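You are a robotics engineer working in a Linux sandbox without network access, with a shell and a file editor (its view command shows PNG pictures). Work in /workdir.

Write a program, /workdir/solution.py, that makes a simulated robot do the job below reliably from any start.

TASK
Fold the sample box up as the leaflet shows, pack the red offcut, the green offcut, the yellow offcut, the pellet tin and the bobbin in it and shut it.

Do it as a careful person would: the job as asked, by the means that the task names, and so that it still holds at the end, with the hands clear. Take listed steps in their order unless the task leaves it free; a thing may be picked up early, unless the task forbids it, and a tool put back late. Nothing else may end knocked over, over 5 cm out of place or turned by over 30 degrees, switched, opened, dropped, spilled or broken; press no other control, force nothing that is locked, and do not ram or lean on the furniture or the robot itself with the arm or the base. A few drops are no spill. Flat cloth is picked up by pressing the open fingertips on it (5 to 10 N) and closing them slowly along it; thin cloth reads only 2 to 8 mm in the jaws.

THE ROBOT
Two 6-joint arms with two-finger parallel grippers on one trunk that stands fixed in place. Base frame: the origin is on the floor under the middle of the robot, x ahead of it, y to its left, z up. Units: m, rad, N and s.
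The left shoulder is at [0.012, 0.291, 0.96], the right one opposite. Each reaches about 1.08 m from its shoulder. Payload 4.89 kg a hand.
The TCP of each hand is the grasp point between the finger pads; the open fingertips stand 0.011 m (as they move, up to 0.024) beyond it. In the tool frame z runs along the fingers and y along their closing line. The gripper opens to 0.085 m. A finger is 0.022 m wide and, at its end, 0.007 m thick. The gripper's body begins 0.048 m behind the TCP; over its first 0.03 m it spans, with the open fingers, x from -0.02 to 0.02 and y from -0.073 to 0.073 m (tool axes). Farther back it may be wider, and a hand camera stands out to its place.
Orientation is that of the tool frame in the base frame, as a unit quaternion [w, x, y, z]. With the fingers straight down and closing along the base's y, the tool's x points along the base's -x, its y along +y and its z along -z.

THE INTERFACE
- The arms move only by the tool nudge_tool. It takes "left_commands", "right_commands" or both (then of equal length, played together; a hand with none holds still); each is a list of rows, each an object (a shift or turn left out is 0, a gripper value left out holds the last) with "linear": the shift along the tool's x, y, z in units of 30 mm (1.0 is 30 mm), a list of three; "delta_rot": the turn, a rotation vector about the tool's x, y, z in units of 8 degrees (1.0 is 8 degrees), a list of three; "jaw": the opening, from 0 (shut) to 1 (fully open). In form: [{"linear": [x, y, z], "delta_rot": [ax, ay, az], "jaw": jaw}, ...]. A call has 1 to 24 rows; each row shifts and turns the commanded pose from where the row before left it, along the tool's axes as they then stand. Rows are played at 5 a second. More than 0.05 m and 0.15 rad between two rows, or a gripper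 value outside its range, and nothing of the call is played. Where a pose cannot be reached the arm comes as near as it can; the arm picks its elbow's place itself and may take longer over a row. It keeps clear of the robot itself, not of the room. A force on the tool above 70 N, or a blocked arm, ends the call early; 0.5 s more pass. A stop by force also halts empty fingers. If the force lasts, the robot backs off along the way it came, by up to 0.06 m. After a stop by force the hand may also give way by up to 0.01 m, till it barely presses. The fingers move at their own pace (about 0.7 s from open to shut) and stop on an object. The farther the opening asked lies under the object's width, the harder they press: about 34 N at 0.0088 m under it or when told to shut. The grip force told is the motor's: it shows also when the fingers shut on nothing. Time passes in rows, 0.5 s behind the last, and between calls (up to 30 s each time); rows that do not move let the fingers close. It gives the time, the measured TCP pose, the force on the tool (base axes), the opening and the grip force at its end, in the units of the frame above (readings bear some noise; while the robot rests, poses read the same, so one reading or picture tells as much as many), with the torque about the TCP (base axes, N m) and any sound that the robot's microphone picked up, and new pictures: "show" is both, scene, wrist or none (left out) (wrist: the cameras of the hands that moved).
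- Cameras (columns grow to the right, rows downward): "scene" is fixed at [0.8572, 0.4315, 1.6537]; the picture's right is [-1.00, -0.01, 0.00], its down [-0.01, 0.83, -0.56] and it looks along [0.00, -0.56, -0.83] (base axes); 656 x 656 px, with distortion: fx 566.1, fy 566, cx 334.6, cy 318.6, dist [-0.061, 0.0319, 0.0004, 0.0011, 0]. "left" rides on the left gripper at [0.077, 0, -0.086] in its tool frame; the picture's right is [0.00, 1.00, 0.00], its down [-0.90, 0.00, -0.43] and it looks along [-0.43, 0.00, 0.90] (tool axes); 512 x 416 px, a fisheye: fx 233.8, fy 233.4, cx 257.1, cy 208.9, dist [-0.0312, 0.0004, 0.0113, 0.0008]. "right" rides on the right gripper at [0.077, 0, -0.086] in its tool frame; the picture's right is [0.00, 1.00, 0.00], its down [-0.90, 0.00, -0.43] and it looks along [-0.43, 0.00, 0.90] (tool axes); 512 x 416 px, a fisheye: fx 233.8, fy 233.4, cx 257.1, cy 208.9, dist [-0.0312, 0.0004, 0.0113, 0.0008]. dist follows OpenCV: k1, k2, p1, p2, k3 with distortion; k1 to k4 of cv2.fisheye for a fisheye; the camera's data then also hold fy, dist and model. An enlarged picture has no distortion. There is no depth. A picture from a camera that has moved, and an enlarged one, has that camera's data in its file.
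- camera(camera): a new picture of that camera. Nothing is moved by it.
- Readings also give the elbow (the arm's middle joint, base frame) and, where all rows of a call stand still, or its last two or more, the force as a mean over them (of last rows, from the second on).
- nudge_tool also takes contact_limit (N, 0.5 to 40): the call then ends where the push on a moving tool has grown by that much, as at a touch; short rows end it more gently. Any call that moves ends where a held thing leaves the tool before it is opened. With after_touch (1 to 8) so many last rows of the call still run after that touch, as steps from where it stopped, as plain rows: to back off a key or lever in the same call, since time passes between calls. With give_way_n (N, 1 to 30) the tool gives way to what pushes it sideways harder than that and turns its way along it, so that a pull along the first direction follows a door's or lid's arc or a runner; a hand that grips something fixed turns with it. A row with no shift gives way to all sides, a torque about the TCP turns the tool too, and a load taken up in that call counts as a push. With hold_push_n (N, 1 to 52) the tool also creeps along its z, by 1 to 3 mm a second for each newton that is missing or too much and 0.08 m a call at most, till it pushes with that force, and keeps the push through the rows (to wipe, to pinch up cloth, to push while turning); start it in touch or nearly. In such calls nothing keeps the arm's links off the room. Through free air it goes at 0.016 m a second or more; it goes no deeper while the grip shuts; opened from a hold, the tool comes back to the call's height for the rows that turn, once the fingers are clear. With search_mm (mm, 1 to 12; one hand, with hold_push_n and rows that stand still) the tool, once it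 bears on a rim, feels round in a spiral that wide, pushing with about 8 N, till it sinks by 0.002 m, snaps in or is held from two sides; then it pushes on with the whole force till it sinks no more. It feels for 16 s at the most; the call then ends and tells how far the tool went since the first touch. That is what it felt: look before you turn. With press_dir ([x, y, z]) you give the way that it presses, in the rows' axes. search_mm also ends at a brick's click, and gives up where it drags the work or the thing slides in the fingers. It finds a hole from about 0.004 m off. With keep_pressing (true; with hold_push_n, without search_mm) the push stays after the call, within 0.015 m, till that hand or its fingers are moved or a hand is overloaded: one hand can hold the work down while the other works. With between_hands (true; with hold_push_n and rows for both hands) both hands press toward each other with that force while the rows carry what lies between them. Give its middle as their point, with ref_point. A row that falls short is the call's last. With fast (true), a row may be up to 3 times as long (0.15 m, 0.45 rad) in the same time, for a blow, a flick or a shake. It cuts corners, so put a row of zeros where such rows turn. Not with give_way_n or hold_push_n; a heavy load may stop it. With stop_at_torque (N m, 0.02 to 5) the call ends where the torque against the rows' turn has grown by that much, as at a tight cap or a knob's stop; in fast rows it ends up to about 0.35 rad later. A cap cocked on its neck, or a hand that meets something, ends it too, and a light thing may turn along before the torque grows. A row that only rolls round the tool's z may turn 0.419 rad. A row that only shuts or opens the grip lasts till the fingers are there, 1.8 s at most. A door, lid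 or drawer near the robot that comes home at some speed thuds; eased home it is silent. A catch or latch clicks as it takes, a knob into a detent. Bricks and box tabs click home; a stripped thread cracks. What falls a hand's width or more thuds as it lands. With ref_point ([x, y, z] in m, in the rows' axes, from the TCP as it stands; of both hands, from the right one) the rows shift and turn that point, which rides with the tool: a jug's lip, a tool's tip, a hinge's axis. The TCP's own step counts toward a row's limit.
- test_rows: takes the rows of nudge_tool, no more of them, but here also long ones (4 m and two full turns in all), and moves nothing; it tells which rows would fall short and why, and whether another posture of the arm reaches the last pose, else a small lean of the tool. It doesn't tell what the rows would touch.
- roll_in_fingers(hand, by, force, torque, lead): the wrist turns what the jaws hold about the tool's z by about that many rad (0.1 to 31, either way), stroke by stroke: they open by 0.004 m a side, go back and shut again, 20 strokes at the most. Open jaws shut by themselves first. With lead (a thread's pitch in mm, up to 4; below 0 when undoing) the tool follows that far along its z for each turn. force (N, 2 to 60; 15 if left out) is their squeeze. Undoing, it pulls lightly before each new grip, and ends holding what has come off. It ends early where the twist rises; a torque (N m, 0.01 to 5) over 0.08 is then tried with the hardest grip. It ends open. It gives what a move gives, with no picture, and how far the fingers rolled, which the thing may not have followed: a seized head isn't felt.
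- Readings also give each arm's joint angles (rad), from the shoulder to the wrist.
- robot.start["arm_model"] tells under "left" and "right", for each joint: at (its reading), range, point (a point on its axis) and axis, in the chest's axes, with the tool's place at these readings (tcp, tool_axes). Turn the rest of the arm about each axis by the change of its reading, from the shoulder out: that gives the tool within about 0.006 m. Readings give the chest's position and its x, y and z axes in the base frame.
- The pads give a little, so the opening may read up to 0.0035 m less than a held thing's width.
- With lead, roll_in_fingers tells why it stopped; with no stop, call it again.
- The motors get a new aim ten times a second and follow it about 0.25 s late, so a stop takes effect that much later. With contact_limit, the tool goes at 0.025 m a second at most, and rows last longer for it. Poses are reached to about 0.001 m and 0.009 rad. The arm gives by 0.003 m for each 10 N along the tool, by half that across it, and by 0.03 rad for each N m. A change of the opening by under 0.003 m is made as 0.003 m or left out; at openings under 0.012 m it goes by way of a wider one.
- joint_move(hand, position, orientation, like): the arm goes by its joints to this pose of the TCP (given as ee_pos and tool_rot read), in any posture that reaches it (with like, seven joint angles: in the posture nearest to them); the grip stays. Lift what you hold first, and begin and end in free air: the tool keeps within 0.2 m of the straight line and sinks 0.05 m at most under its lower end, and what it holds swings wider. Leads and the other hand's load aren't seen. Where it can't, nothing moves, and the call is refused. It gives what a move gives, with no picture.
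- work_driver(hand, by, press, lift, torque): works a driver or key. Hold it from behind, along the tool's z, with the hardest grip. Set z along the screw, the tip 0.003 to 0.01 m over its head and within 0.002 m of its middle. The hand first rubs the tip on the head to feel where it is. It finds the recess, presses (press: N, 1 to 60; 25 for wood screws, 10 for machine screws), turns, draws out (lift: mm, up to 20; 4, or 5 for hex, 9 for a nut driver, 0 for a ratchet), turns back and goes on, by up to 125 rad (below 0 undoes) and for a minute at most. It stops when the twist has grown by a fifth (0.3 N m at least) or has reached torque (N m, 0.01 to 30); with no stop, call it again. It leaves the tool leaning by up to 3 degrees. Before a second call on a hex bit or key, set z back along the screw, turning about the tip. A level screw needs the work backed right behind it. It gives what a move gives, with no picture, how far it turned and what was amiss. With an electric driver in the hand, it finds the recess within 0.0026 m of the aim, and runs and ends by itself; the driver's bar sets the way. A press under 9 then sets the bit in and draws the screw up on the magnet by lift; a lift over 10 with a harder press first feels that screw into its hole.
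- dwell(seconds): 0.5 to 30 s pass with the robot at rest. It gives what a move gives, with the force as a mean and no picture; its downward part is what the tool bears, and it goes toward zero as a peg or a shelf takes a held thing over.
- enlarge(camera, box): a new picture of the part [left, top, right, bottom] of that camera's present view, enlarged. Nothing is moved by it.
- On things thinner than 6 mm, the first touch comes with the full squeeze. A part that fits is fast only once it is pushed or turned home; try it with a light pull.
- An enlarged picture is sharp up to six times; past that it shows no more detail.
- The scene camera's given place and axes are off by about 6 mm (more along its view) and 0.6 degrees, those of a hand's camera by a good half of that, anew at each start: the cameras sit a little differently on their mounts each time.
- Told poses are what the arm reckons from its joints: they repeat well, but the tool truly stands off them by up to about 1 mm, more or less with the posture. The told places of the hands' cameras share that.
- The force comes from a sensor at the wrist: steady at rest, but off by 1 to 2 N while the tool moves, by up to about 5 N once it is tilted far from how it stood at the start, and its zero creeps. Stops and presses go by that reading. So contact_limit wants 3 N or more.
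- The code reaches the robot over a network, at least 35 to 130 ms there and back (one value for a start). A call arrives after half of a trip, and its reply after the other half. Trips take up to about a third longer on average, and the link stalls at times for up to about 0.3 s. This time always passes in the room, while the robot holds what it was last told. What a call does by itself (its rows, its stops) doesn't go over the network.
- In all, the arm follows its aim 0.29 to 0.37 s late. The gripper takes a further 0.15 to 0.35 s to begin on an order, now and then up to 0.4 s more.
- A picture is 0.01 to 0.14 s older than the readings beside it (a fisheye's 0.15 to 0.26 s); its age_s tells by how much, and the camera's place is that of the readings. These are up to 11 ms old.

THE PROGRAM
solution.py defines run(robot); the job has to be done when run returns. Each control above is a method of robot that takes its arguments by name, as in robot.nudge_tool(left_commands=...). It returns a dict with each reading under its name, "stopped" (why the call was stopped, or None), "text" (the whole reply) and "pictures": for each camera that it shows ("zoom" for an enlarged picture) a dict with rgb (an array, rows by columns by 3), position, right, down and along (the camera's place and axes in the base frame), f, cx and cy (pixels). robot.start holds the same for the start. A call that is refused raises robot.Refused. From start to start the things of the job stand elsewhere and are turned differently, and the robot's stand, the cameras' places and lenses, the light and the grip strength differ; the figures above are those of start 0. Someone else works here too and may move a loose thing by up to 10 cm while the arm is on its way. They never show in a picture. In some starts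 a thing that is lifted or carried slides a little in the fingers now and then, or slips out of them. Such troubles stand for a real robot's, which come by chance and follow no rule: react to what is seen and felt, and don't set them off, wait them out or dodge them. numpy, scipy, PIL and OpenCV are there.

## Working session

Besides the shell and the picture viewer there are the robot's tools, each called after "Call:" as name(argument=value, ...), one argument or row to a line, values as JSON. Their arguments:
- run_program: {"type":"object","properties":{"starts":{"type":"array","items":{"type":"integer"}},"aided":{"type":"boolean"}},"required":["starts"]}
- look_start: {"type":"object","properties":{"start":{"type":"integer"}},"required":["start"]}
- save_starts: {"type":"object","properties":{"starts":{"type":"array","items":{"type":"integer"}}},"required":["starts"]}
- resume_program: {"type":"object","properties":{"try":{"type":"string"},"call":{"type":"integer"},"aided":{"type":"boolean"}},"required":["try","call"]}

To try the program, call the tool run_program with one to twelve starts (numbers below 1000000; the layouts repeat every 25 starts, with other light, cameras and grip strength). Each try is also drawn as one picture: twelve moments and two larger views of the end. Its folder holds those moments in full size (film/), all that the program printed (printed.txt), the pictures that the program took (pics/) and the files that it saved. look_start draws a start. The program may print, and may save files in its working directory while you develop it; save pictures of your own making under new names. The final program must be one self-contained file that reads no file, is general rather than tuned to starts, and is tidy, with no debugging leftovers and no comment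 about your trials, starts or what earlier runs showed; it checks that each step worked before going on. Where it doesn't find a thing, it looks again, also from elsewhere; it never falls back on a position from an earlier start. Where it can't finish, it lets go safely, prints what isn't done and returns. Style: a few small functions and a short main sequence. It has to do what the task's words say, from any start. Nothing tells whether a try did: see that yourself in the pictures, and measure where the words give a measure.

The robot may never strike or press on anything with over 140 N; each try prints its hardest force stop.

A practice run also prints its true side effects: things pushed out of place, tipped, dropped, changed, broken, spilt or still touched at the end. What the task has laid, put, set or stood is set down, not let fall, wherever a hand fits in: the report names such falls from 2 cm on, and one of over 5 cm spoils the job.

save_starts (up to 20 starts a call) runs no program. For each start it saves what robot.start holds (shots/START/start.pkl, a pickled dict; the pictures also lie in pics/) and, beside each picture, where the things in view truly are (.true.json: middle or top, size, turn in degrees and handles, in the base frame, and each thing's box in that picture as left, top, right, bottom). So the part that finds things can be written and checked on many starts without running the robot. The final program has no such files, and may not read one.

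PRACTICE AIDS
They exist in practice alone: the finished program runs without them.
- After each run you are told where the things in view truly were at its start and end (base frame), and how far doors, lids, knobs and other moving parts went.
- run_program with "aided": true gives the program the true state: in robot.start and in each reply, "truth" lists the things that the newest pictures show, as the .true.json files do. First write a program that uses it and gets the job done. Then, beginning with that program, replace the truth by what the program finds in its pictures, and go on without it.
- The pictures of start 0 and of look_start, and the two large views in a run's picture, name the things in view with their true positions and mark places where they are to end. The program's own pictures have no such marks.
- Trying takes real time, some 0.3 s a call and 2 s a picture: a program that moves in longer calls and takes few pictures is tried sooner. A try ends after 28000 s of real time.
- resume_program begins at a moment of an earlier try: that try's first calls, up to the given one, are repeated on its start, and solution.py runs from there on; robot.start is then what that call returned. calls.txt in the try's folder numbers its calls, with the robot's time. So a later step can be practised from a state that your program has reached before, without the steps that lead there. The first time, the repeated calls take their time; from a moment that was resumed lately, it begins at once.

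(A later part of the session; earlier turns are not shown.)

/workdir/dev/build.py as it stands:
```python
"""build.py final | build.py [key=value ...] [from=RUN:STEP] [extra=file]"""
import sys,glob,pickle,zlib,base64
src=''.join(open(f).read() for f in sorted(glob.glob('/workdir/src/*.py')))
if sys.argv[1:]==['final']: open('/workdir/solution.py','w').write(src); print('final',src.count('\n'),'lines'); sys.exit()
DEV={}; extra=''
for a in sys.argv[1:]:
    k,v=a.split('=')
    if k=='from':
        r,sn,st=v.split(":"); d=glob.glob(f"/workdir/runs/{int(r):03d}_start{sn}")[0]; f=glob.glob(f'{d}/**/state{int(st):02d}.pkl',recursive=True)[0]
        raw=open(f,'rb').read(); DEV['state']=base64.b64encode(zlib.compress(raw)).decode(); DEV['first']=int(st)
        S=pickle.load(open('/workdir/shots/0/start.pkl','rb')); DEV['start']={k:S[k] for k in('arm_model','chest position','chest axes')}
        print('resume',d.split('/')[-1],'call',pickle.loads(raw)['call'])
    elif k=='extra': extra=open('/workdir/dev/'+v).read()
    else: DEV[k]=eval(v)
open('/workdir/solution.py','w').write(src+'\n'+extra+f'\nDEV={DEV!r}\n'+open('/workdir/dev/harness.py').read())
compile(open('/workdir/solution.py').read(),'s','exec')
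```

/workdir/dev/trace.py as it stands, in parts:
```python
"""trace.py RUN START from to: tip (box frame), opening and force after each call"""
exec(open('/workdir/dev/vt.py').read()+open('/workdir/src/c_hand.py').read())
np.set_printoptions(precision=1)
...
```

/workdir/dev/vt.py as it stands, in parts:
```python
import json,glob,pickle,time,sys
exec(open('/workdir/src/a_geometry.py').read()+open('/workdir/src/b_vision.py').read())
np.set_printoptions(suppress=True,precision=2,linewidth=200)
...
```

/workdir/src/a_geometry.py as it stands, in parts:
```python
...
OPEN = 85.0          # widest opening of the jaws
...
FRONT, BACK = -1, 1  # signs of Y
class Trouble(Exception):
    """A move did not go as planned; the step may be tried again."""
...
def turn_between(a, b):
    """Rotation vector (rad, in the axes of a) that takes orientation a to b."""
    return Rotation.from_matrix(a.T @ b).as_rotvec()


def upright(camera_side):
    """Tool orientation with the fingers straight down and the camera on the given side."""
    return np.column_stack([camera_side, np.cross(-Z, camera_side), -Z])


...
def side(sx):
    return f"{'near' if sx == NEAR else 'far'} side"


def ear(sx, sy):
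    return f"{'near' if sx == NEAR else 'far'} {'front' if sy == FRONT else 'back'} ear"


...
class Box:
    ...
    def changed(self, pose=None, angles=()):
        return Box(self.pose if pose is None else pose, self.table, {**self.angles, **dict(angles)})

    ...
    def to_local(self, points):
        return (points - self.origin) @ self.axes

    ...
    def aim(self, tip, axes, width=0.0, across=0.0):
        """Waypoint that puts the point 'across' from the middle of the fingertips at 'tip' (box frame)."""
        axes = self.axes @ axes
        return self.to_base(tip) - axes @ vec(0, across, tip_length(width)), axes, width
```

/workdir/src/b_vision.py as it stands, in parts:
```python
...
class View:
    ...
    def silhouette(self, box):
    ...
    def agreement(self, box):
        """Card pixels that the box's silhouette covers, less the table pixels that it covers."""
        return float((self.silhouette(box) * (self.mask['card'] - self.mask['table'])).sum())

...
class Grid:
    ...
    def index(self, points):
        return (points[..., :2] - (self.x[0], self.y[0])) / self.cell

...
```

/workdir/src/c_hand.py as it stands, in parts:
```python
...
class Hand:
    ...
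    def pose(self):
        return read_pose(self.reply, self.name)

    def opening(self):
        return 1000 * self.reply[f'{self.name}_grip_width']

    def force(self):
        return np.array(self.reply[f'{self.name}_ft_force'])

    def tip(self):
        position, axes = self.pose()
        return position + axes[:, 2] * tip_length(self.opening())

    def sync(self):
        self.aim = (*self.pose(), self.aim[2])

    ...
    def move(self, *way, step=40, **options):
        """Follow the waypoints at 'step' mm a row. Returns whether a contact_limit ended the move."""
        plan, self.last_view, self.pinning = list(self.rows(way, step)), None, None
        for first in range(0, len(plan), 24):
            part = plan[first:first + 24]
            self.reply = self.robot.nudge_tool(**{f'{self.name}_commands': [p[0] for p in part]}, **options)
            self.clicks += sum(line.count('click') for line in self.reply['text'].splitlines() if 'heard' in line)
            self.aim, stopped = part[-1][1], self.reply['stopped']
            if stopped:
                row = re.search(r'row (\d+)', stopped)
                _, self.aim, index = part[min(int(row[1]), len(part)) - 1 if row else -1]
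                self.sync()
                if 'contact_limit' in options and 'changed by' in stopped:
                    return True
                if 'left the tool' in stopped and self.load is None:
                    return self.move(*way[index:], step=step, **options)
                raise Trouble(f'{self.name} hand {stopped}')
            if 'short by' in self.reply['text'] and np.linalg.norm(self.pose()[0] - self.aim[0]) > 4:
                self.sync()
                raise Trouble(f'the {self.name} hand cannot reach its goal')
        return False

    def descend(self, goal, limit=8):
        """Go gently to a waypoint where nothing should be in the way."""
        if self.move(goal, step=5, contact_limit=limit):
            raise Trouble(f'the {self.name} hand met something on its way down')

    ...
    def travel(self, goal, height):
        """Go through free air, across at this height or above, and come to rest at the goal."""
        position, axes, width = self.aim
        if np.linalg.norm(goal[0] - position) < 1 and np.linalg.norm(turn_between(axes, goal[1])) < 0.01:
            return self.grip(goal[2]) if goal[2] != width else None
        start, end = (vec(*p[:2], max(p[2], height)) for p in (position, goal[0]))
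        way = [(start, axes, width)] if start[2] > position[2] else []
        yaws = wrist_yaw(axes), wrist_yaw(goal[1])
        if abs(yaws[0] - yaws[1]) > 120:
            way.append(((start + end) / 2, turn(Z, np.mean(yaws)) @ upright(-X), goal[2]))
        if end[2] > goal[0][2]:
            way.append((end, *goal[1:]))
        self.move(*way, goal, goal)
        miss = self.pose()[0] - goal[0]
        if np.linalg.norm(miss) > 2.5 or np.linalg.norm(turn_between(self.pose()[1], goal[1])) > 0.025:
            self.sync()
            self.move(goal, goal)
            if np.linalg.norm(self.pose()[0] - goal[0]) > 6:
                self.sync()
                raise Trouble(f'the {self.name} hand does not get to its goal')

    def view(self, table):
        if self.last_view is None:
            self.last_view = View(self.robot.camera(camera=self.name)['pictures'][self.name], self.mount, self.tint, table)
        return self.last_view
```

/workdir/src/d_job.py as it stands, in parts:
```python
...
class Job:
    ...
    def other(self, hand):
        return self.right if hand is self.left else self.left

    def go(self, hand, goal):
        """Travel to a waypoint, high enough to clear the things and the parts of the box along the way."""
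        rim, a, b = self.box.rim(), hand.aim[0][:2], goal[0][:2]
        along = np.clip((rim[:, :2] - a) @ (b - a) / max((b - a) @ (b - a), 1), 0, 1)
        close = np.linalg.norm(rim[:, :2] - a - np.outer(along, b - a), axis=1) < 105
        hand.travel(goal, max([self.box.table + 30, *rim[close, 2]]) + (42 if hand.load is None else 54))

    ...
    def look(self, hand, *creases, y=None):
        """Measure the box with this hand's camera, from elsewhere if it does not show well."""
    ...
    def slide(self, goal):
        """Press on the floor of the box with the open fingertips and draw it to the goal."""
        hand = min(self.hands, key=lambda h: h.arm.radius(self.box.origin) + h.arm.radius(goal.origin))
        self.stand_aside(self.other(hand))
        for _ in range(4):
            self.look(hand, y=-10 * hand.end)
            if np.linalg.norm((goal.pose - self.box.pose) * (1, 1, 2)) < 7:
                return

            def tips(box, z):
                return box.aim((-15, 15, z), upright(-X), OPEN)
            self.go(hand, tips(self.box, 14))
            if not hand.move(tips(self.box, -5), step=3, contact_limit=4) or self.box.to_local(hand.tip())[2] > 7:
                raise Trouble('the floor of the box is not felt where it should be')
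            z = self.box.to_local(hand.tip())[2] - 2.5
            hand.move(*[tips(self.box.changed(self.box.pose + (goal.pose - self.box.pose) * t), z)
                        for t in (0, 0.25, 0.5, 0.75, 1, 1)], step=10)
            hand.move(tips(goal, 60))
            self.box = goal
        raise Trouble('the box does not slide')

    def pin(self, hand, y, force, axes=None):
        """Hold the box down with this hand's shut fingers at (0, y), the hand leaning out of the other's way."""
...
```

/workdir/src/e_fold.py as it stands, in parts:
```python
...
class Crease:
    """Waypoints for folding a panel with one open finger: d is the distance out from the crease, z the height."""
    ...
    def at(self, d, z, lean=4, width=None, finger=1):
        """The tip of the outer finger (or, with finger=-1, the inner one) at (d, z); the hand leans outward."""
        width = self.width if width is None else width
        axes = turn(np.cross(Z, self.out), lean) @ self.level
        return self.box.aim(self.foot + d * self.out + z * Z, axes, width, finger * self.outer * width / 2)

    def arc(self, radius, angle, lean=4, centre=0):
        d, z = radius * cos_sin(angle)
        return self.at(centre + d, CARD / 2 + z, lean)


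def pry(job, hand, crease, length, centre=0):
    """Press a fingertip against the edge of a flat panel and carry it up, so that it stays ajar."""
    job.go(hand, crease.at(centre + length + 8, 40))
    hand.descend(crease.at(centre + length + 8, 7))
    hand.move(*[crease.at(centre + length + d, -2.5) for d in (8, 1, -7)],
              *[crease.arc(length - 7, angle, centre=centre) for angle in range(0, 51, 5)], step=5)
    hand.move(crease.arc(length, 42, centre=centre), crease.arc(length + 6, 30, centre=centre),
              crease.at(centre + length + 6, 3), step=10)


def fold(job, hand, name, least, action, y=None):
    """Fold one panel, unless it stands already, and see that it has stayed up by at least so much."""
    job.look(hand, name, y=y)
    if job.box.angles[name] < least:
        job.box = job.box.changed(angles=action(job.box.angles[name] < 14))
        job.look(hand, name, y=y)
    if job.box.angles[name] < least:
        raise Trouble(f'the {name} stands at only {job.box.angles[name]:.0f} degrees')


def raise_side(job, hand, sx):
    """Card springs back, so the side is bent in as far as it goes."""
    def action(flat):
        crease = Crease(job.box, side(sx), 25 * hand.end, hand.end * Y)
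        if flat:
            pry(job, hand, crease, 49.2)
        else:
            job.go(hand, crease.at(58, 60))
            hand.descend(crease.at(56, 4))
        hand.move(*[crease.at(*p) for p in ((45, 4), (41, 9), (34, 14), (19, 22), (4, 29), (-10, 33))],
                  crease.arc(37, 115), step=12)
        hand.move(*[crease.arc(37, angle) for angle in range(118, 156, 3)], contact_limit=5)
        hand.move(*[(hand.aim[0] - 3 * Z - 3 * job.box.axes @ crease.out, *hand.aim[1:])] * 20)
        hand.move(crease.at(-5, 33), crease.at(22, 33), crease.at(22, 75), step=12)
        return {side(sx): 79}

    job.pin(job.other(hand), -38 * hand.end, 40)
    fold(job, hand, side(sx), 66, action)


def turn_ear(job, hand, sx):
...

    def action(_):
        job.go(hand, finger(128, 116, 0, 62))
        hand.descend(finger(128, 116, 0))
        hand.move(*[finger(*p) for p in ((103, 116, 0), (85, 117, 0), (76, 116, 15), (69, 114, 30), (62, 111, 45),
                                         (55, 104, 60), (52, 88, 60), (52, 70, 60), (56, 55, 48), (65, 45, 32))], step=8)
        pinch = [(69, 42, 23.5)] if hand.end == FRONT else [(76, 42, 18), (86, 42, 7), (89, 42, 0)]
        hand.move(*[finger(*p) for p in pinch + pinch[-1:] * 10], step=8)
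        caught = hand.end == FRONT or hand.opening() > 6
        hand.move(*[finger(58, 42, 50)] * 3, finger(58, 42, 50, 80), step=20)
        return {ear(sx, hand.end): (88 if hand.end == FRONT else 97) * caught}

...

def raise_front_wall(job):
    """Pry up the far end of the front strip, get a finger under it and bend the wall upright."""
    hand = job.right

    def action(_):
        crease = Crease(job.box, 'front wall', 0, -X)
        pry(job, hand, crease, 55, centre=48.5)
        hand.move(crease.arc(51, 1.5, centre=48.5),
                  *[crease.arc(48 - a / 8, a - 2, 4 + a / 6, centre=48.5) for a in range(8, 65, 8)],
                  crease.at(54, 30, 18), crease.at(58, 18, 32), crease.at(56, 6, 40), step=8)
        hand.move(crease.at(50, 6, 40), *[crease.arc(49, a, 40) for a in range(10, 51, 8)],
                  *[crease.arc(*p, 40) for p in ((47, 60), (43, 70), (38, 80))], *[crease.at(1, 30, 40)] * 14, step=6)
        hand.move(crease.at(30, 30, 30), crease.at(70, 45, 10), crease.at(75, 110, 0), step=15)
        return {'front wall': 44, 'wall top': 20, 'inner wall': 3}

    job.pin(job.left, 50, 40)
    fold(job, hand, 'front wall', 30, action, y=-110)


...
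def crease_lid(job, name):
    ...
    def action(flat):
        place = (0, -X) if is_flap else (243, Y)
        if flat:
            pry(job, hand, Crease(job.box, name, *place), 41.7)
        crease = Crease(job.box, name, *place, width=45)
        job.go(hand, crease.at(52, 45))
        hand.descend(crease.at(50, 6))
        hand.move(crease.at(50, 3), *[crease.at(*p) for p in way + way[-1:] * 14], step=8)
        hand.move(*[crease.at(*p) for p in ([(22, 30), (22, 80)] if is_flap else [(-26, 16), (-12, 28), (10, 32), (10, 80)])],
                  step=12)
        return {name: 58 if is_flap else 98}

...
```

```bash
cd /workdir; python3 - <<'E'
p='/workdir/src/e_fold.py'; s=open(p).read()
a=s.index("def pry("); b=s.index("def raise_front_wall")
s=s[:a]+'''def pry(job, hand, crease, length, centre=0):
    """Press a fingertip against the edge of a flat panel and carry it up, so that it stays ajar."""
    job.go(hand, crease.at(centre + length + 8, 40))
    hand.descend(crease.at(centre + length + 8, 7))
    for _ in range(3):
        unloaded = hand.force()
        hand.move(*[crease.at(centre + length + d, -2.5) for d in (8, 1, -7)],
                  *[crease.arc(length - 7, angle, centre=centre) for angle in range(0, 51, 5)], step=5)
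        push = (hand.force() - unloaded) @ job.box.axes @ crease.out
        hand.move(crease.arc(length, 42, centre=centre), crease.arc(length + 6, 30, centre=centre),
                  crease.at(centre + length + 6, 3), step=10)
        if push > 3:
            return
    raise Trouble('the edge slips off the finger')


def fold(job, hand, name, least, action, y=None):
    """Fold one panel, unless it stands already, and see that it has stayed up by at least so much."""
    job.look(hand, name, y=y)
    if job.box.angles[name] < least:
        job.box = job.box.changed(angles=action())
        job.look(hand, name, y=y)
    if job.box.angles[name] < least:
        raise Trouble(f'the {name} stands at only {job.box.angles[name]:.0f} degrees')


def raise_side(job, hand, sx):
    """Card springs back, so the side is bent in as far as it goes."""
    def action():
        crease = Crease(job.box, side(sx), 25 * hand.end, hand.end * Y)
        pry(job, hand, crease, 49.2)
        hand.move(*[crease.at(*p) for p in ((45, 4), (41, 9), (34, 14), (19, 22), (4, 29), (-10, 33))],
                  crease.arc(37, 115), step=12)
        hand.move(*[crease.arc(37, angle) for angle in range(118, 156, 3)], contact_limit=5)
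        hand.move(*[(hand.aim[0] - 3 * Z - 3 * job.box.axes @ crease.out, *hand.aim[1:])] * 20)
        hand.move(crease.at(-5, 33), crease.at(22, 33), crease.at(22, 75), step=12)
        return {side(sx): 79}

    job.pin(job.other(hand), -38 * hand.end, 40)
    fold(job, hand, side(sx), 66, action)


def turn_ear(job, hand, sx):
    """Sweep an ear round with shut fingers, then pinch it toward its side wall so that it stays square."""
    def finger(x, y, width, z=24):
        return job.box.aim((sx * (x + width / 2), hand.end * y, z), upright(hand.end * Y), width)

    def action():
        job.go(hand, finger(128, 116, 0, 62))
        hand.descend(finger(128, 116, 0, 15))
        hand.move(*[finger(x, y, 0, 15) for x, y in ((103, 116), (83, 118), (67, 112), (57, 99))], step=10)
        hand.move(*[finger(x, 99, width) for x, width in ((57, 14), (56, 28), (54, 42), (52, 56), (52, 56), (52, 56))],
                  *[finger(*p) for p in ((52, 88, 56), (52, 70, 52), (56, 55, 42), (65, 45, 30))], step=8)
        pinch = [(69, 42, 23.5)] if hand.end == FRONT else [(76, 42, 18), (86, 42, 7), (89, 42, 0)]
        hand.move(*[finger(*p) for p in pinch + pinch[-1:] * 10], step=8)
        caught = hand.end == FRONT or hand.opening() > 6
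        hand.move(*[finger(58, 42, 50)] * 3, finger(58, 42, 50, 80), step=20)
        return {ear(sx, hand.end): (88 if hand.end == FRONT else 97) * caught}

    job.pin(job.other(hand), -38 * hand.end, 40)
    fold(job, hand, ear(sx, hand.end), 70, action)


'''+s[b:]
s=s.replace("def action(_):","def action():").replace("def action(flat):","def action():").replace("""        if flat:
            pry(job, hand, Crease(job.box, name, *place), 41.7)""","""        pry(job, hand, Crease(job.box, name, *place), 41.7)""")
open(p,'w').write(s)
p='/workdir/src/c_hand.py'; s=open(p).read()
a=s.index("        self.move(*way, goal, goal)"); b=s.index("    def view(")
s=s[:a]+'''        for part in (way, []):
            self.move(*part, goal, goal)
            self.sync()
            if self.stands_at(goal, 2.5):
                return
        if not self.stands_at(goal, 6):
            raise Trouble(f'the {self.name} hand does not get to its goal')

'''+s[b:]
s=s.replace('''        if np.linalg.norm(goal[0] - position) < 1 and np.linalg.norm(turn_between(axes, goal[1])) < 0.01:
''','''        if self.stands_at(goal, 2):
''')
s=s.replace('''    def sync(self):
''','''    def stands_at(self, goal, within):
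        position, axes = self.pose()
        return max(np.linalg.norm(goal[0] - position), 100 * np.linalg.norm(turn_between(axes, goal[1]))) < within

    def sync(self):
        """Reckon the next move from where the hand truly is."""
''')
s=s.replace("'short by' in self.reply['text'] and np.linalg.norm(self.pose()[0] - self.aim[0]) > 4:","'short by' in self.reply['text'] and not self.stands_at(self.aim, 4):")
open(p,'w').write(s)
p='/workdir/src/b_vision.py'; s=open(p).read()
s=s.replace('''        """Card pixels that the box's silhouette covers, less the table pixels that it covers."""
        return float((self.silhouette(box) * (self.mask['card'] - self.mask['table'])).sum())''','''        """Card pixels that the box's silhouette covers, less the background pixels that it covers."""
        return float((self.silhouette(box) * (self.mask['card'] - self.mask['table'] - self.mask['grey'] / 2)).sum())''')
open(p,'w').write(s)
p='/workdir/src/d_job.py'; s=open(p).read()
s=s.replace('''        for _ in range(4):
            self.look(hand, y=-10 * hand.end)
            if np.linalg.norm((goal.pose - self.box.pose) * (1, 1, 2)) < 7:
                return

            def tips(box, z):
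                return box.aim((-15, 15, z), upright(-X), OPEN)
            self.go(hand, tips(self.box, 14))
            if not hand.move(tips(self.box, -5), step=3, contact_limit=4) or self.box.to_local(hand.tip())[2] > 7:
                raise Trouble('the floor of the box is not felt where it should be')
            z = self.box.to_local(hand.tip())[2] - 2.5
            hand.move(*[tips(self.box.changed(self.box.pose + (goal.pose - self.box.pose) * t), z)
                        for t in (0, 0.25, 0.5, 0.75, 1, 1)], step=10)
            hand.move(tips(goal, 60))
            self.box = goal
''','''
        def tips(share, z):
            return self.box.changed(self.box.pose + (goal.pose - self.box.pose) * share).aim((-15, 25, z), upright(-X), OPEN)

        for _ in range(5):
            self.look(hand, y=-10 * hand.end)
            if np.linalg.norm((goal.pose - self.box.pose) * (1, 1, 2)) < 9:
                return
            self.go(hand, tips(0, 14))
            if not hand.move(tips(0, -5), step=3, contact_limit=4) or self.box.to_local(hand.tip())[2] > 7:
                raise Trouble('the floor of the box is not felt where it should be')
            z = self.box.to_local(hand.tip())[2] - 5
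            hand.move(*[tips(share, z) for share in (0, 0.3, 0.6, 0.9, 1.2, 1.2)], step=10)
            hand.move(tips(1.2, 60))
            self.box = goal
''')
open(p,'w').write(s)
E
python3 dev/build.py tries=2
```

```text
(no output)
```

Call:
run_program(
  starts=[0,1,6],
  aided=true,
)

```text
start 0: the program ran to its end; ended at 449 s after 200 calls; force stops 0; side effects: none; picture: runs/058_start0/film.png
truly, at the start (base frame, m): sample box middle [0.822, -0.17, 0.741], turned 11.0 degrees; red offcut middle [0.888, -0.499, 0.752], turned -105.0 degrees; sample box inside top [0.822, -0.168, 0.743], turned 11.0 degrees; green offcut middle [0.738, -0.536, 0.752], turned 127.0 degrees; yellow offcut middle [0.955, -0.389, 0.752], turned -10.0 degrees; pellet tin middle [1.047, -0.397, 0.755], turned 80.0 degrees; bobbin middle [0.948, 0.23, 0.755], turned 84.0 degrees; sample box left lid wing middle [0.677, 0.015, 0.741], turned to 0.0 degrees (shut 90.0, open 0.0); sample box lid flap middle [0.762, 0.128, 0.741], turned to 0.0 degrees (shut 90.0, open 0.0); sample box left back ear middle [0.688, -0.089, 0.741], turned to 0.0 degrees (shut 90.0, open 0.0); sample box lid middle [0.781, 0.033, 0.741], turned to -0.0 degrees (shut 90.0, open 0.0); sample box left front ear middle [0.73, -0.298, 0.741], turned to -0.0 degrees (shut 90.0, open 0.0); sample box back wall middle [0.801, -0.066, 0.741], turned to -0.0 degrees (shut 90.0, open 0.0); sample box left side middle [0.708, -0.193, 0.741], turned to 0.0 degrees (shut 90.0, open 0.0); sample box right lid wing middle [0.884, 0.057, 0.741], turned to 0.0 degrees (shut 90.0, open 0.0)
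truly, at the end (base frame, m): sample box middle [0.773, -0.092, 0.741], turned 21.0 degrees; red offcut middle [0.888, -0.499, 0.752], turned -105.0 degrees; sample box inside top [0.773, -0.091, 0.743], turned 21.0 degrees; green offcut middle [0.738, -0.536, 0.752], turned 127.0 degrees; yellow offcut middle [0.955, -0.389, 0.752], turned -10.0 degrees; pellet tin middle [1.047, -0.397, 0.755], turned 80.0 degrees; bobbin middle [0.948, 0.23, 0.755], turned 84.0 degrees; sample box lid flap middle [0.666, 0.192, 0.748], turned to 1.3 degrees (shut 90.0, open 0.0); sample box lid middle [0.7, 0.101, 0.745], turned to -1.1 degrees (shut 90.0, open 0.0); sample box right lid wing middle [0.798, 0.142, 0.745], turned to 0.2 degrees (shut 90.0, open 0.0); sample box left lid wing middle [0.6, 0.067, 0.745], turned to -0.0 degrees (shut 90.0, open 0.0); sample box back wall middle [0.736, 0.007, 0.743], turned to 2.4 degrees (shut 90.0, open 0.0); sample box right back ear middle [0.809, 0.011, 0.771], turned to 78.3 degrees (shut 90.0, open 0.0); sample box left back ear middle [0.679, -0.039, 0.77], turned to 78.6 degrees (shut 90.0, open 0.0); sample box left side middle [0.684, -0.126, 0.766], turned to 79.7 degrees (shut 90.0, open 0.0); sample box left front ear middle [0.738, -0.19, 0.771], turned to 89.2 degrees (shut 90.0, open 0.0)
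truly, parts that move: sample box left lid wing turns from 90 (shut) to 0 (open) degrees: 0 at the start, 0 to 0 on the way, -0 at the end; sample box lid flap turns from 90 (shut) to 0 (open) degrees: 0 at the start, 0 to 1.3 on the way, 1.3 at the end; sample box left back ear turns from 90 (shut) to 0 (open) degrees: 0 at the start, -5.8 to 172.1 on the way, 78.6 at the end; sample box lid turns from 90 (shut) to 0 (open) degrees: -0 at the start, -1.5 to 14 on the way, -1.1 at the end; sample box left front ear turns from 90 (shut) to 0 (open) degrees: -0 at the start, -5.9 to 157 on the way, 89.2 at the end; sample box back wall turns from 90 (shut) to 0 (open) degrees: -0 at the start, -0 to 16.6 on the way, 2.4 at the end; sample box left side turns from 90 (shut) to 0 (open) degrees: 0 at the start, 0 to 137.4 on the way, 79.7 at the end; sample box right lid wing turns from 90 (shut) to 0 (open) degrees: 0 at the start, 0 to 0.2 on the way, 0.2 at the end
rolling in the front wall: the inner wall has not rolled in
latching the front wall: the box is not seen well
latching the front wall: the box is not seen well
Not done: latching the front wall did not succeed.
end step 11 t=449 wall=730

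start 1: the program ran to its end; ended at 371 s after 163 calls; force stops 0; side effects: lot box front is still touched; lot box inner is still touched; picture: runs/058_start1/film.png
truly, at the start (base frame, m): sample box middle [0.829, -0.008, 0.741], turned -3.0 degrees; red offcut middle [0.706, -0.338, 0.752], turned -75.0 degrees; sample box inside top [0.829, -0.006, 0.743], turned -3.0 degrees; green offcut middle [0.985, -0.192, 0.752], turned -164.0 degrees; yellow offcut middle [1.027, -0.373, 0.752], turned 110.0 degrees; pellet tin middle [0.928, -0.323, 0.755], turned 16.0 degrees; bobbin middle [0.738, 0.343, 0.755], turned 169.0 degrees; sample box left front ear middle [0.707, -0.108, 0.741], turned to -0.0 degrees (shut 90.0, open 0.0); sample box left back ear middle [0.72, 0.104, 0.741], turned to 0.0 degrees (shut 90.0, open 0.0); sample box left lid wing middle [0.736, 0.208, 0.741], turned to 0.0 degrees (shut 90.0, open 0.0); sample box inner wall middle [0.82, -0.169, 0.741], turned to 0.0 degrees (shut 90.0, open 0.0); sample box wall top middle [0.821, -0.142, 0.741], turned to -0.0 degrees (shut 90.0, open 0.0); sample box front wall middle [0.823, -0.114, 0.741], turned to -0.0 degrees (shut 90.0, open 0.0); sample box left side middle [0.713, -0.001, 0.741], turned to 0.0 degrees (shut 90.0, open 0.0); sample box lid middle [0.841, 0.199, 0.741], turned to 0.0 degrees (shut 90.0, open 0.0); sample box back wall middle [0.835, 0.098, 0.741], turned to -0.0 degrees (shut 90.0, open 0.0)
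truly, at the end (base frame, m): sample box middle [0.739, -0.042, 0.83], turned -1.0 degrees; red offcut middle [0.706, -0.338, 0.752], turned -75.0 degrees; sample box inside top [0.739, -0.04, 0.831], turned -1.0 degrees; green offcut middle [0.985, -0.192, 0.752], turned -164.0 degrees; yellow offcut middle [1.027, -0.373, 0.752], turned 110.0 degrees; pellet tin middle [0.928, -0.323, 0.755], turned 16.0 degrees; bobbin middle [0.71, 0.396, 0.755], turned 169.0 degrees; sample box wall top middle [0.738, -0.1, 0.903], turned to 89.0 degrees (shut 90.0, open 0.0); sample box front wall middle [0.738, -0.111, 0.881], turned to 88.7 degrees (shut 90.0, open 0.0); sample box inner wall middle [0.738, -0.098, 0.878], turned to 73.5 degrees (shut 90.0, open 0.0); sample box right front ear middle [0.8, -0.109, 0.879], turned to 89.6 degrees (shut 90.0, open 0.0); sample box left front ear middle [0.676, -0.107, 0.88], turned to 89.6 degrees (shut 90.0, open 0.0); sample box back wall middle [0.74, 0.058, 0.796], turned to 4.7 degrees (shut 90.0, open 0.0); sample box right back ear middle [0.804, 0.035, 0.827], turned to 96.6 degrees (shut 90.0, open 0.0); sample box left back ear middle [0.677, 0.037, 0.828], turned to 96.8 degrees (shut 90.0, open 0.0); sample box right side middle [0.83, -0.036, 0.853], turned to 91.3 degrees (shut 90.0, open 0.0)
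truly, parts that move: sample box left front ear turns from 90 (shut) to 0 (open) degrees: -0 at the start, -1.6 to 160.9 on the way, 89.6 at the end; sample box left back ear turns from 90 (shut) to 0 (open) degrees: 0 at the start, -1.6 to 172 on the way, 96.8 at the end; sample box left lid wing turns from 90 (shut) to 0 (open) degrees: 0 at the start, 0 to 0 on the way, 0 at the end; sample box inner wall turns from 90 (shut) to 0 (open) degrees: 0 at the start, 0 to 73.5 on the way, 73.5 at the end; sample box wall top turns from 90 (shut) to 0 (open) degrees: -0 at the start, -0 to 93.6 on the way, 89 at the end; sample box front wall turns from 90 (shut) to 0 (open) degrees: -0 at the start, -0.1 to 90.5 on the way, 88.7 at the end; sample box left side turns from 90 (shut) to 0 (open) degrees: 0 at the start, 0 to 135.1 on the way, 92 at the end; sample box lid turns from 90 (shut) to 0 (open) degrees: 0 at the start, -0.5 to 9.9 on the way, 9.9 at the end
rolling in the front wall: the sides do not stand upright
rolling in the front wall: the inner wall has not rolled in
Not done: rolling in the front wall did not succeed.
end step 10 t=371 wall=592

start 6: the program ran to its end; ended at 326 s after 146 calls; force stops 0; side effects: none; picture: runs/058_start6/film.png
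truly, at the start (base frame, m): sample box middle [0.72, -0.067, 0.741], turned 6.0 degrees; red offcut middle [0.86, -0.315, 0.752], turned 91.0 degrees; sample box inside top [0.72, -0.065, 0.743], turned 6.0 degrees; green offcut middle [0.988, -0.199, 0.752], turned -66.0 degrees; yellow offcut middle [0.872, -0.437, 0.752], turned -87.0 degrees; pellet tin middle [1.072, -0.335, 0.755], turned 130.0 degrees; bobbin middle [0.903, 0.484, 0.755], turned 98.0 degrees; sample box left lid wing middle [0.591, 0.13, 0.741], turned to 0.0 degrees (shut 90.0, open 0.0); sample box left back ear middle [0.593, 0.025, 0.741], turned to 0.0 degrees (shut 90.0, open 0.0); sample box lid middle [0.697, 0.139, 0.741], turned to 0.0 degrees (shut 90.0, open 0.0); sample box back wall middle [0.708, 0.039, 0.741], turned to -0.0 degrees (shut 90.0, open 0.0); sample box inner wall middle [0.738, -0.227, 0.741], turned to -0.0 degrees (shut 90.0, open 0.0); sample box left side middle [0.605, -0.08, 0.741], turned to 0.0 degrees (shut 90.0, open 0.0); sample box lid flap middle [0.686, 0.235, 0.741], turned to 0.0 degrees (shut 90.0, open 0.0); sample box left front ear middle [0.617, -0.187, 0.741], turned to -0.0 degrees (shut 90.0, open 0.0); sample box wall top middle [0.735, -0.2, 0.741], turned to -0.0 degrees (shut 90.0, open 0.0)
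truly, at the end (base frame, m): sample box middle [0.692, -0.047, 0.741], turned 2.0 degrees; red offcut middle [0.86, -0.315, 0.752], turned 91.0 degrees; sample box inside top [0.692, -0.045, 0.743], turned 2.0 degrees; green offcut middle [0.988, -0.199, 0.752], turned -66.0 degrees; yellow offcut middle [0.872, -0.437, 0.752], turned -87.0 degrees; pellet tin middle [1.072, -0.335, 0.755], turned 130.0 degrees; bobbin middle [0.903, 0.484, 0.755], turned 98.0 degrees; sample box wall top middle [0.696, -0.158, 0.783], turned to 49.1 degrees (shut 90.0, open 0.0); sample box inner wall middle [0.695, -0.135, 0.795], turned to 57.9 degrees (shut 90.0, open 0.0); sample box front wall middle [0.695, -0.144, 0.761], turned to 51.5 degrees (shut 90.0, open 0.0); sample box left front ear middle [0.626, -0.129, 0.772], turned to 86.9 degrees (shut 90.0, open 0.0); sample box left back ear middle [0.619, 0.026, 0.772], turned to 95.7 degrees (shut 90.0, open 0.0); sample box left side middle [0.595, -0.05, 0.766], turned to 77.0 degrees (shut 90.0, open 0.0); sample box right front ear middle [0.763, -0.124, 0.771], turned to 87.5 degrees (shut 90.0, open 0.0); sample box back wall middle [0.688, 0.059, 0.742], turned to 0.1 degrees (shut 90.0, open 0.0); sample box right back ear middle [0.759, 0.032, 0.771], turned to 94.8 degrees (shut 90.0, open 0.0)
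truly, parts that move: sample box left lid wing turns from 90 (shut) to 0 (open) degrees: 0 at the start, 0 to 0 on the way, -0 at the end; sample box left back ear turns from 90 (shut) to 0 (open) degrees: 0 at the start, -0.4 to 172 on the way, 95.7 at the end; sample box lid turns from 90 (shut) to 0 (open) degrees: 0 at the start, -0.5 to 0 on the way, -0.1 at the end; sample box back wall turns from 90 (shut) to 0 (open) degrees: -0 at the start, -0 to 0.5 on the way, 0.1 at the end; sample box inner wall turns from 90 (shut) to 0 (open) degrees: -0 at the start, -0 to 108.9 on the way, 57.9 at the end; sample box left side turns from 90 (shut) to 0 (open) degrees: 0 at the start, 0 to 133.6 on the way, 77 at the end; sample box lid flap turns from 90 (shut) to 0 (open) degrees: 0 at the start, 0 to 0 on the way, 0 at the end; sample box left front ear turns from 90 (shut) to 0 (open) degrees: -0 at the start, -0.2 to 156.5 on the way, 86.9 at the end
rolling in the front wall: the inner wall has not rolled in
rolling in the front wall: the box is not seen well
Not done: rolling in the front wall did not succeed.
end step 10 t=326 wall=538
```

```bash
cd /workdir; cat > dev/lg.sh <<'E'
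# lg.sh RUN START [from-step-regex]
sed -n "/${3:-step}/,\$p" /workdir/runs/$(printf %03d $1)_start$2/log.txt | grep -v "touch; the\|mounts" | sed 's/ [0-9.]*s$//; s/\[ */[/g; s/  */ /g; s/ wall=.*//; s/ True / /' | cut -c1-${4:-190}
E
for s in 6 1 0; do echo "--- $s"; sh dev/lg.sh 58 $s "step 8"; done; sh dev/lg.sh 58 0 "step 2" 80 | head -8
```

```text
--- 6
== step 8 turning in the near back ear call 94 t=202
 [94] look l [691.1 -46.2 2.1] err [-0.9 -0.4 -0.2] mis 0.010 (106, 0.96) ns=82/70 nfe=87/87 nbe=0 fs=70/70 ffe=87/87 fbe=96/98
 [102] look l [692. -46.4 2.2] err [-0.6 -0.5 -0.2] mis 0.005 (111, 0.93) ns=81/70 nfe=87/87 nbe=97/98 fs=71/70 ffe=86/87 fbe=96/98
== step 9 raising the front wall call 102 t=223
 [102] look l [692. -46.4 2.2] err [-0.6 -0.5 -0.2] mis 0.004 (111, 0.93) ns=80/70 nfe=86/87 nbe=97/98 fs=71/70 ffe=86/87 fbe=96/98
 [109] look r [693.9 -45.2 2.2] err [0.9 1.2 0.1] mis 0.004 (106, 0.95) fw=0/0 ns=79/70 nfe=86/87 nbe=97/98 fs=72/70 ffe=86/87 fbe=96/98
 [119] look r [695.4 -44.6 2. ] err [0.9 0.8 -0.2] mis 0.003 (150, 1.0) fw=45/46 wt=26/23 iw=1/4 ns=78/70 nfe=86 nbe=97/98 fs=72/70 ffe=86 fbe=97/98
== step 10 rolling in the front wall call 119 t=270
 [123] look l [693.4 -45.5 1.8] err [-0.9 -0.1 -0.4] mis 0.002 (114, 0.98) fw=46 wt=26 iw=2/4 ns=78/70 nfe=86/87 nbe=97/98 fs=70/70 ffe=86/88 fbe=97/98
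 [129] look r [693.5 -42.9 2.2] err [1.7 2.1 0.1] mis 0.000 (144, 0.97) fw=43/45 wt=25/23 iw=4/4 ns=90/92 nfe=86 nbe=97/98 fs=93/92 ffe=85 fbe=97/97
rolling in the front wall: the inner wall has not rolled in
 [142] look l False [693.5 -42.9 2.2] err [1.7 3.6 0.1] mis 0.081 (14, 0.67) fw=43 wt=25 iw=4/58 ns=90/77 nfe=86/87 nbe=97/96 fs=93/78 ffe=85/88 fbe=97/95
 [144] look l False [693.5 -42.9 2.2] err [1.8 3.7 -0. ] mis 0.087 (19, 0.59) fw=43 wt=25/49 iw=4/58 ns=90/77 nfe=86/87 nbe=97/96 fs=93/78 ffe=85 fbe=97/95
 [146] look l False [693.5 -42.9 2.2] err [1.7 3.7 0.1] mis 0.064 (128, 0.97) fw=43/52 wt=25/49 iw=4/58 ns=90/77 nfe=86/87 nbe=97/96 fs=93 ffe=85/88 fbe=97/95
rolling in the front wall: the box is not seen well
Not done: rolling in the front wall did not succeed.
end step 10 t=326
--- 1
== step 8 turning in the near back ear call 108 t=237
 [108] look l [740.6 -32.1 -1.3] err [-0.3 0.7 -0.4] mis 0.012 (107, 0.96) ns=83/71 nfe=87/91 nbe=0 fs=74/73 ffe=92/89 fbe=96/97
 [116] look l [741.4 -32.3 -1.3] err [-0. 0.8 -0.2] mis 0.007 (122, 0.98) ns=82/71 nfe=87/91 nbe=97/97 fs=74/73 ffe=92/88 fbe=96/97
== step 9 raising the front wall call 116 t=257
 [116] look l [741.4 -32.3 -1.3] err [-0. 0.8 -0.2] mis 0.006 (122, 0.98) ns=82/71 nfe=87/91 nbe=97/97 fs=74/73 ffe=92/88 fbe=96/97
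 [123] look r [742.4 -32.2 -1. ] err [-0. 1.2 0. ] mis 0.008 (115, 0.97) fw=0/0 ns=81/71 nfe=87/91 nbe=97/97 fs=74/73 ffe=92/88 fbe=96/97
 [133] look r [744.6 -30.5 -1.4] err [0.5 1.8 -0.1] mis 0.009 (101, 0.99) fw=44/45 wt=20/13 iw=3/8 ns=81/71 nfe=87 nbe=97/97 fs=74/73 ffe=92 fbe=97/97
== step 10 rolling in the front wall call 133 t=306
 [137] look l [743.5 -31.4 -1.5] err [-0.1 0.4 -0.3] mis 0.003 (114, 0.97) fw=43 wt=21 iw=5/8 ns=81/71 nfe=87/90 nbe=97/97 fs=74/73 ffe=92/88 fbe=97/97
 [143] look r [740. -29.3 -0.8] err [0.9 2.1 0. ] mis 0.001 (123, 0.91) fw=39/45 wt=27/13 iw=3/8 ns=72/78 nfe=87 nbe=97/97 fs=92/92 ffe=93 fbe=97/95
rolling in the front wall: the sides do not stand upright
 [147] look l [740. -30.9 -0.9] err [0.3 0.3 -0.2] mis 0.000 (113, 0.99) fw=40 wt=26 iw=1/8 ns=72/76 nfe=87/90 nbe=97/97 fs=80/79 ffe=93/88 fbe=96/95
 [153] look r [739.8 -27.3 -0.9] err [1. 3.9 -0.2] mis 0.000 (79, 0.96) fw=41/45 wt=24/13 iw=-0/8 ns=90/92 nfe=87 nbe=97/97 fs=92/92 ffe=92 fbe=96/94
rolling in the front wall: the inner wall has not rolled in
Not done: rolling in the front wall did not succeed.
end step 10 t=371
--- 0
== step 8 turning in the near back ear call 100 t=223
 [100] look l [763.5 -45.1 0.3] err [-1.2 0.3 -0.4] mis 0.013 (96, 0.98) ns=84/70 nfe=88/89 nbe=0 fs=72/71 ffe=90/89 fbe=97/98
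 [108] look l [764.5 -44.9 0.3] err [-0.3 0.4 -0.5] mis 0.010 (97, 1.0) ns=84/71 nfe=88/89 nbe=97/98 fs=72/71 ffe=90/89 fbe=96/98
== step 9 raising the front wall call 108 t=244
 [108] look l [764.5 -44.9 0.3] err [-0.3 0.4 -0.5] mis 0.010 (97, 1.0) ns=84/71 nfe=88/89 nbe=97/98 fs=72/71 ffe=89/89 fbe=96/98
 [115] look r [766.9 -44.5 0.1] err [1.3 1.2 -0.5] mis 0.015 (90, 0.98) fw=0/0 ns=84/71 nfe=88/89 nbe=97/98 fs=73/71 ffe=89/89 fbe=96/98
 [125] look r [768.5 -43.3 -0.1] err [1.7 1.3 -0.5] mis 0.019 (86, 0.99) fw=44/46 wt=21/18 iw=4/5 ns=84/71 nfe=88 nbe=97/98 fs=73/71 ffe=89 fbe=96/98
== step 10 rolling in the front wall call 125 t=293
 [129] look l [765.1 -44.2 -0.1] err [-1.2 0.2 -0.3] mis 0.008 (98, 0.99) fw=46 wt=22 iw=5/5 ns=84/71 nfe=88/89 nbe=97/98 fs=72/71 ffe=89/89 fbe=95/98
 [135] look r [764.8 -42.3 0.1] err [1.5 1.6 -0.4] mis 0.004 (115, 0.97) fw=42/45 wt=27/18 iw=6/5 ns=90/89 nfe=88 nbe=97/98 fs=93/92 ffe=89 fbe=95/97
 [140] stop: stopped in row 4 (right hand): the held thing left the tool; the commanded pose is now the
rolling in the front wall: the inner wall has not rolled in
 [149] look l False [764.8 -42.3 0.1] err [15. 37.1 -6.6] mis 0.231 (18, 0.78) fw=42 wt=27 iw=6/53 ns=90/80 nfe=88 nbe=97/97 fs=93/78 ffe=89 fbe=95/97
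 [151] look l False [764.8 -42.3 0.1] err [15.1 37. -6.7] mis 0.298 (20, 0.69) fw=42 wt=27/52 iw=6/53 ns=90/80 nfe=88/88 nbe=97/97 fs=93 ffe=89 fbe=95/97
 [153] look l [749.7 -78.6 6.1] err [0.1 1. -0.5] mis 0.014 (116, 0.91) fw=63/51 wt=43/52 iw=20/53 ns=90/80 nfe=88/88 nbe=97/97 fs=82 ffe=89/88 fbe=95
 [159] look r [755. -87.5 6.5] err [7. -7.7 -0.3] mis 0.018 (61, 0.86) fw=61/51 wt=42/52 iw=20/53 ns=90/91 nfe=88 nbe=97/97 fs=95/92 ffe=89 fbe=95/97
 [165] stop: stopped in row 4 (right hand): the held thing left the tool; the commanded pose is now the
== step 11 latching the front wall call 168 t=388
 [181] look r False [755. -87.5 6.5] err [-17.8 4.2 -14.3] mis 0.221 (36, 0.82) fw=90/52 wt=75/36 iw=104/68 ns=90/80 nfe=88/88 nbe=97/79 fs=95/78 ffe=89/88 fbe=95
 [183] look r False [755. -87.5 6.5] err [-17.8 4.3 -14.3] mis 0.251 (69, 0.73) fw=90/52 wt=75/36 iw=104/68 ns=90/80 nfe=88/88 nbe=97/79 fs=95 ffe=89 fbe=95
 [185] look r False [755. -87.5 6.5] err [-17.8 4.5 -14.1] mis 0.232 (44, 0.68) fw=90 wt=75 iw=104 ns=90/80 nfe=88/88 nbe=97/79 fs=95 ffe=89 fbe=95/78
latching the front wall: the box is not seen well
 [196] look r False [755. -87.5 6.5] err [-18.3 4.9 -14.2] mis 0.223 (37, 0.9) fw=90/50 wt=75/36 iw=104/68 ns=90/80 nfe=88/89 nbe=97/79 fs=95/78 ffe=89/89 fbe=95
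 [198] look r False [755. -87.5 6.5] err [-18.1 4.9 -14.3] mis 0.252 (71, 0.74) fw=90/50 wt=75/36 iw=104/68 ns=90/80 nfe=88/89 nbe=97/79 fs=95 ffe=89 fbe=95
 [200] look r False [755. -87.5 6.5] err [-18.2 4.5 -14.5] mis 0.238 (50, 0.74) fw=90 wt=75 iw=104 ns=90/80 nfe=88/89 nbe=97/79 fs=95 ffe=89 fbe=95/78
latching the front wall: the box is not seen well
Not done: latching the front wall did not succeed.
end step 11 t=449
== step 2 making room call 22 t=40
 [25] look r [822.3 -168.3 11.1] err [0.1 1.7 -0.3] mis 0.001 (135, 0.99) 
 [31] look r [758.3 -58.4 0.6] err [-0.1 2.1 -0.5] mis 0.001 (98, 0.99) 
 [37] look r [761.2 -43.7 0.1] err [0.1 2. -0.5] mis 0.001 (101, 1.0) 
== step 3 raising the near side call 37 t=76
 [40] look l [761.4 -45.6 0.3] err [0.2 0.2 -0.3] mis 0.000 (99, 1.0) 
 [45] look r [762.6 -44.7 0.1] err [0.9 1.3 -0.4] mis 0.002 (93, 1.0) ns=0/0
 [55] look r [766.7 -44.6 0.7] err [1.1 0.9 -0.3] mis 0.005 (95, 1.0) ns=84/79
```

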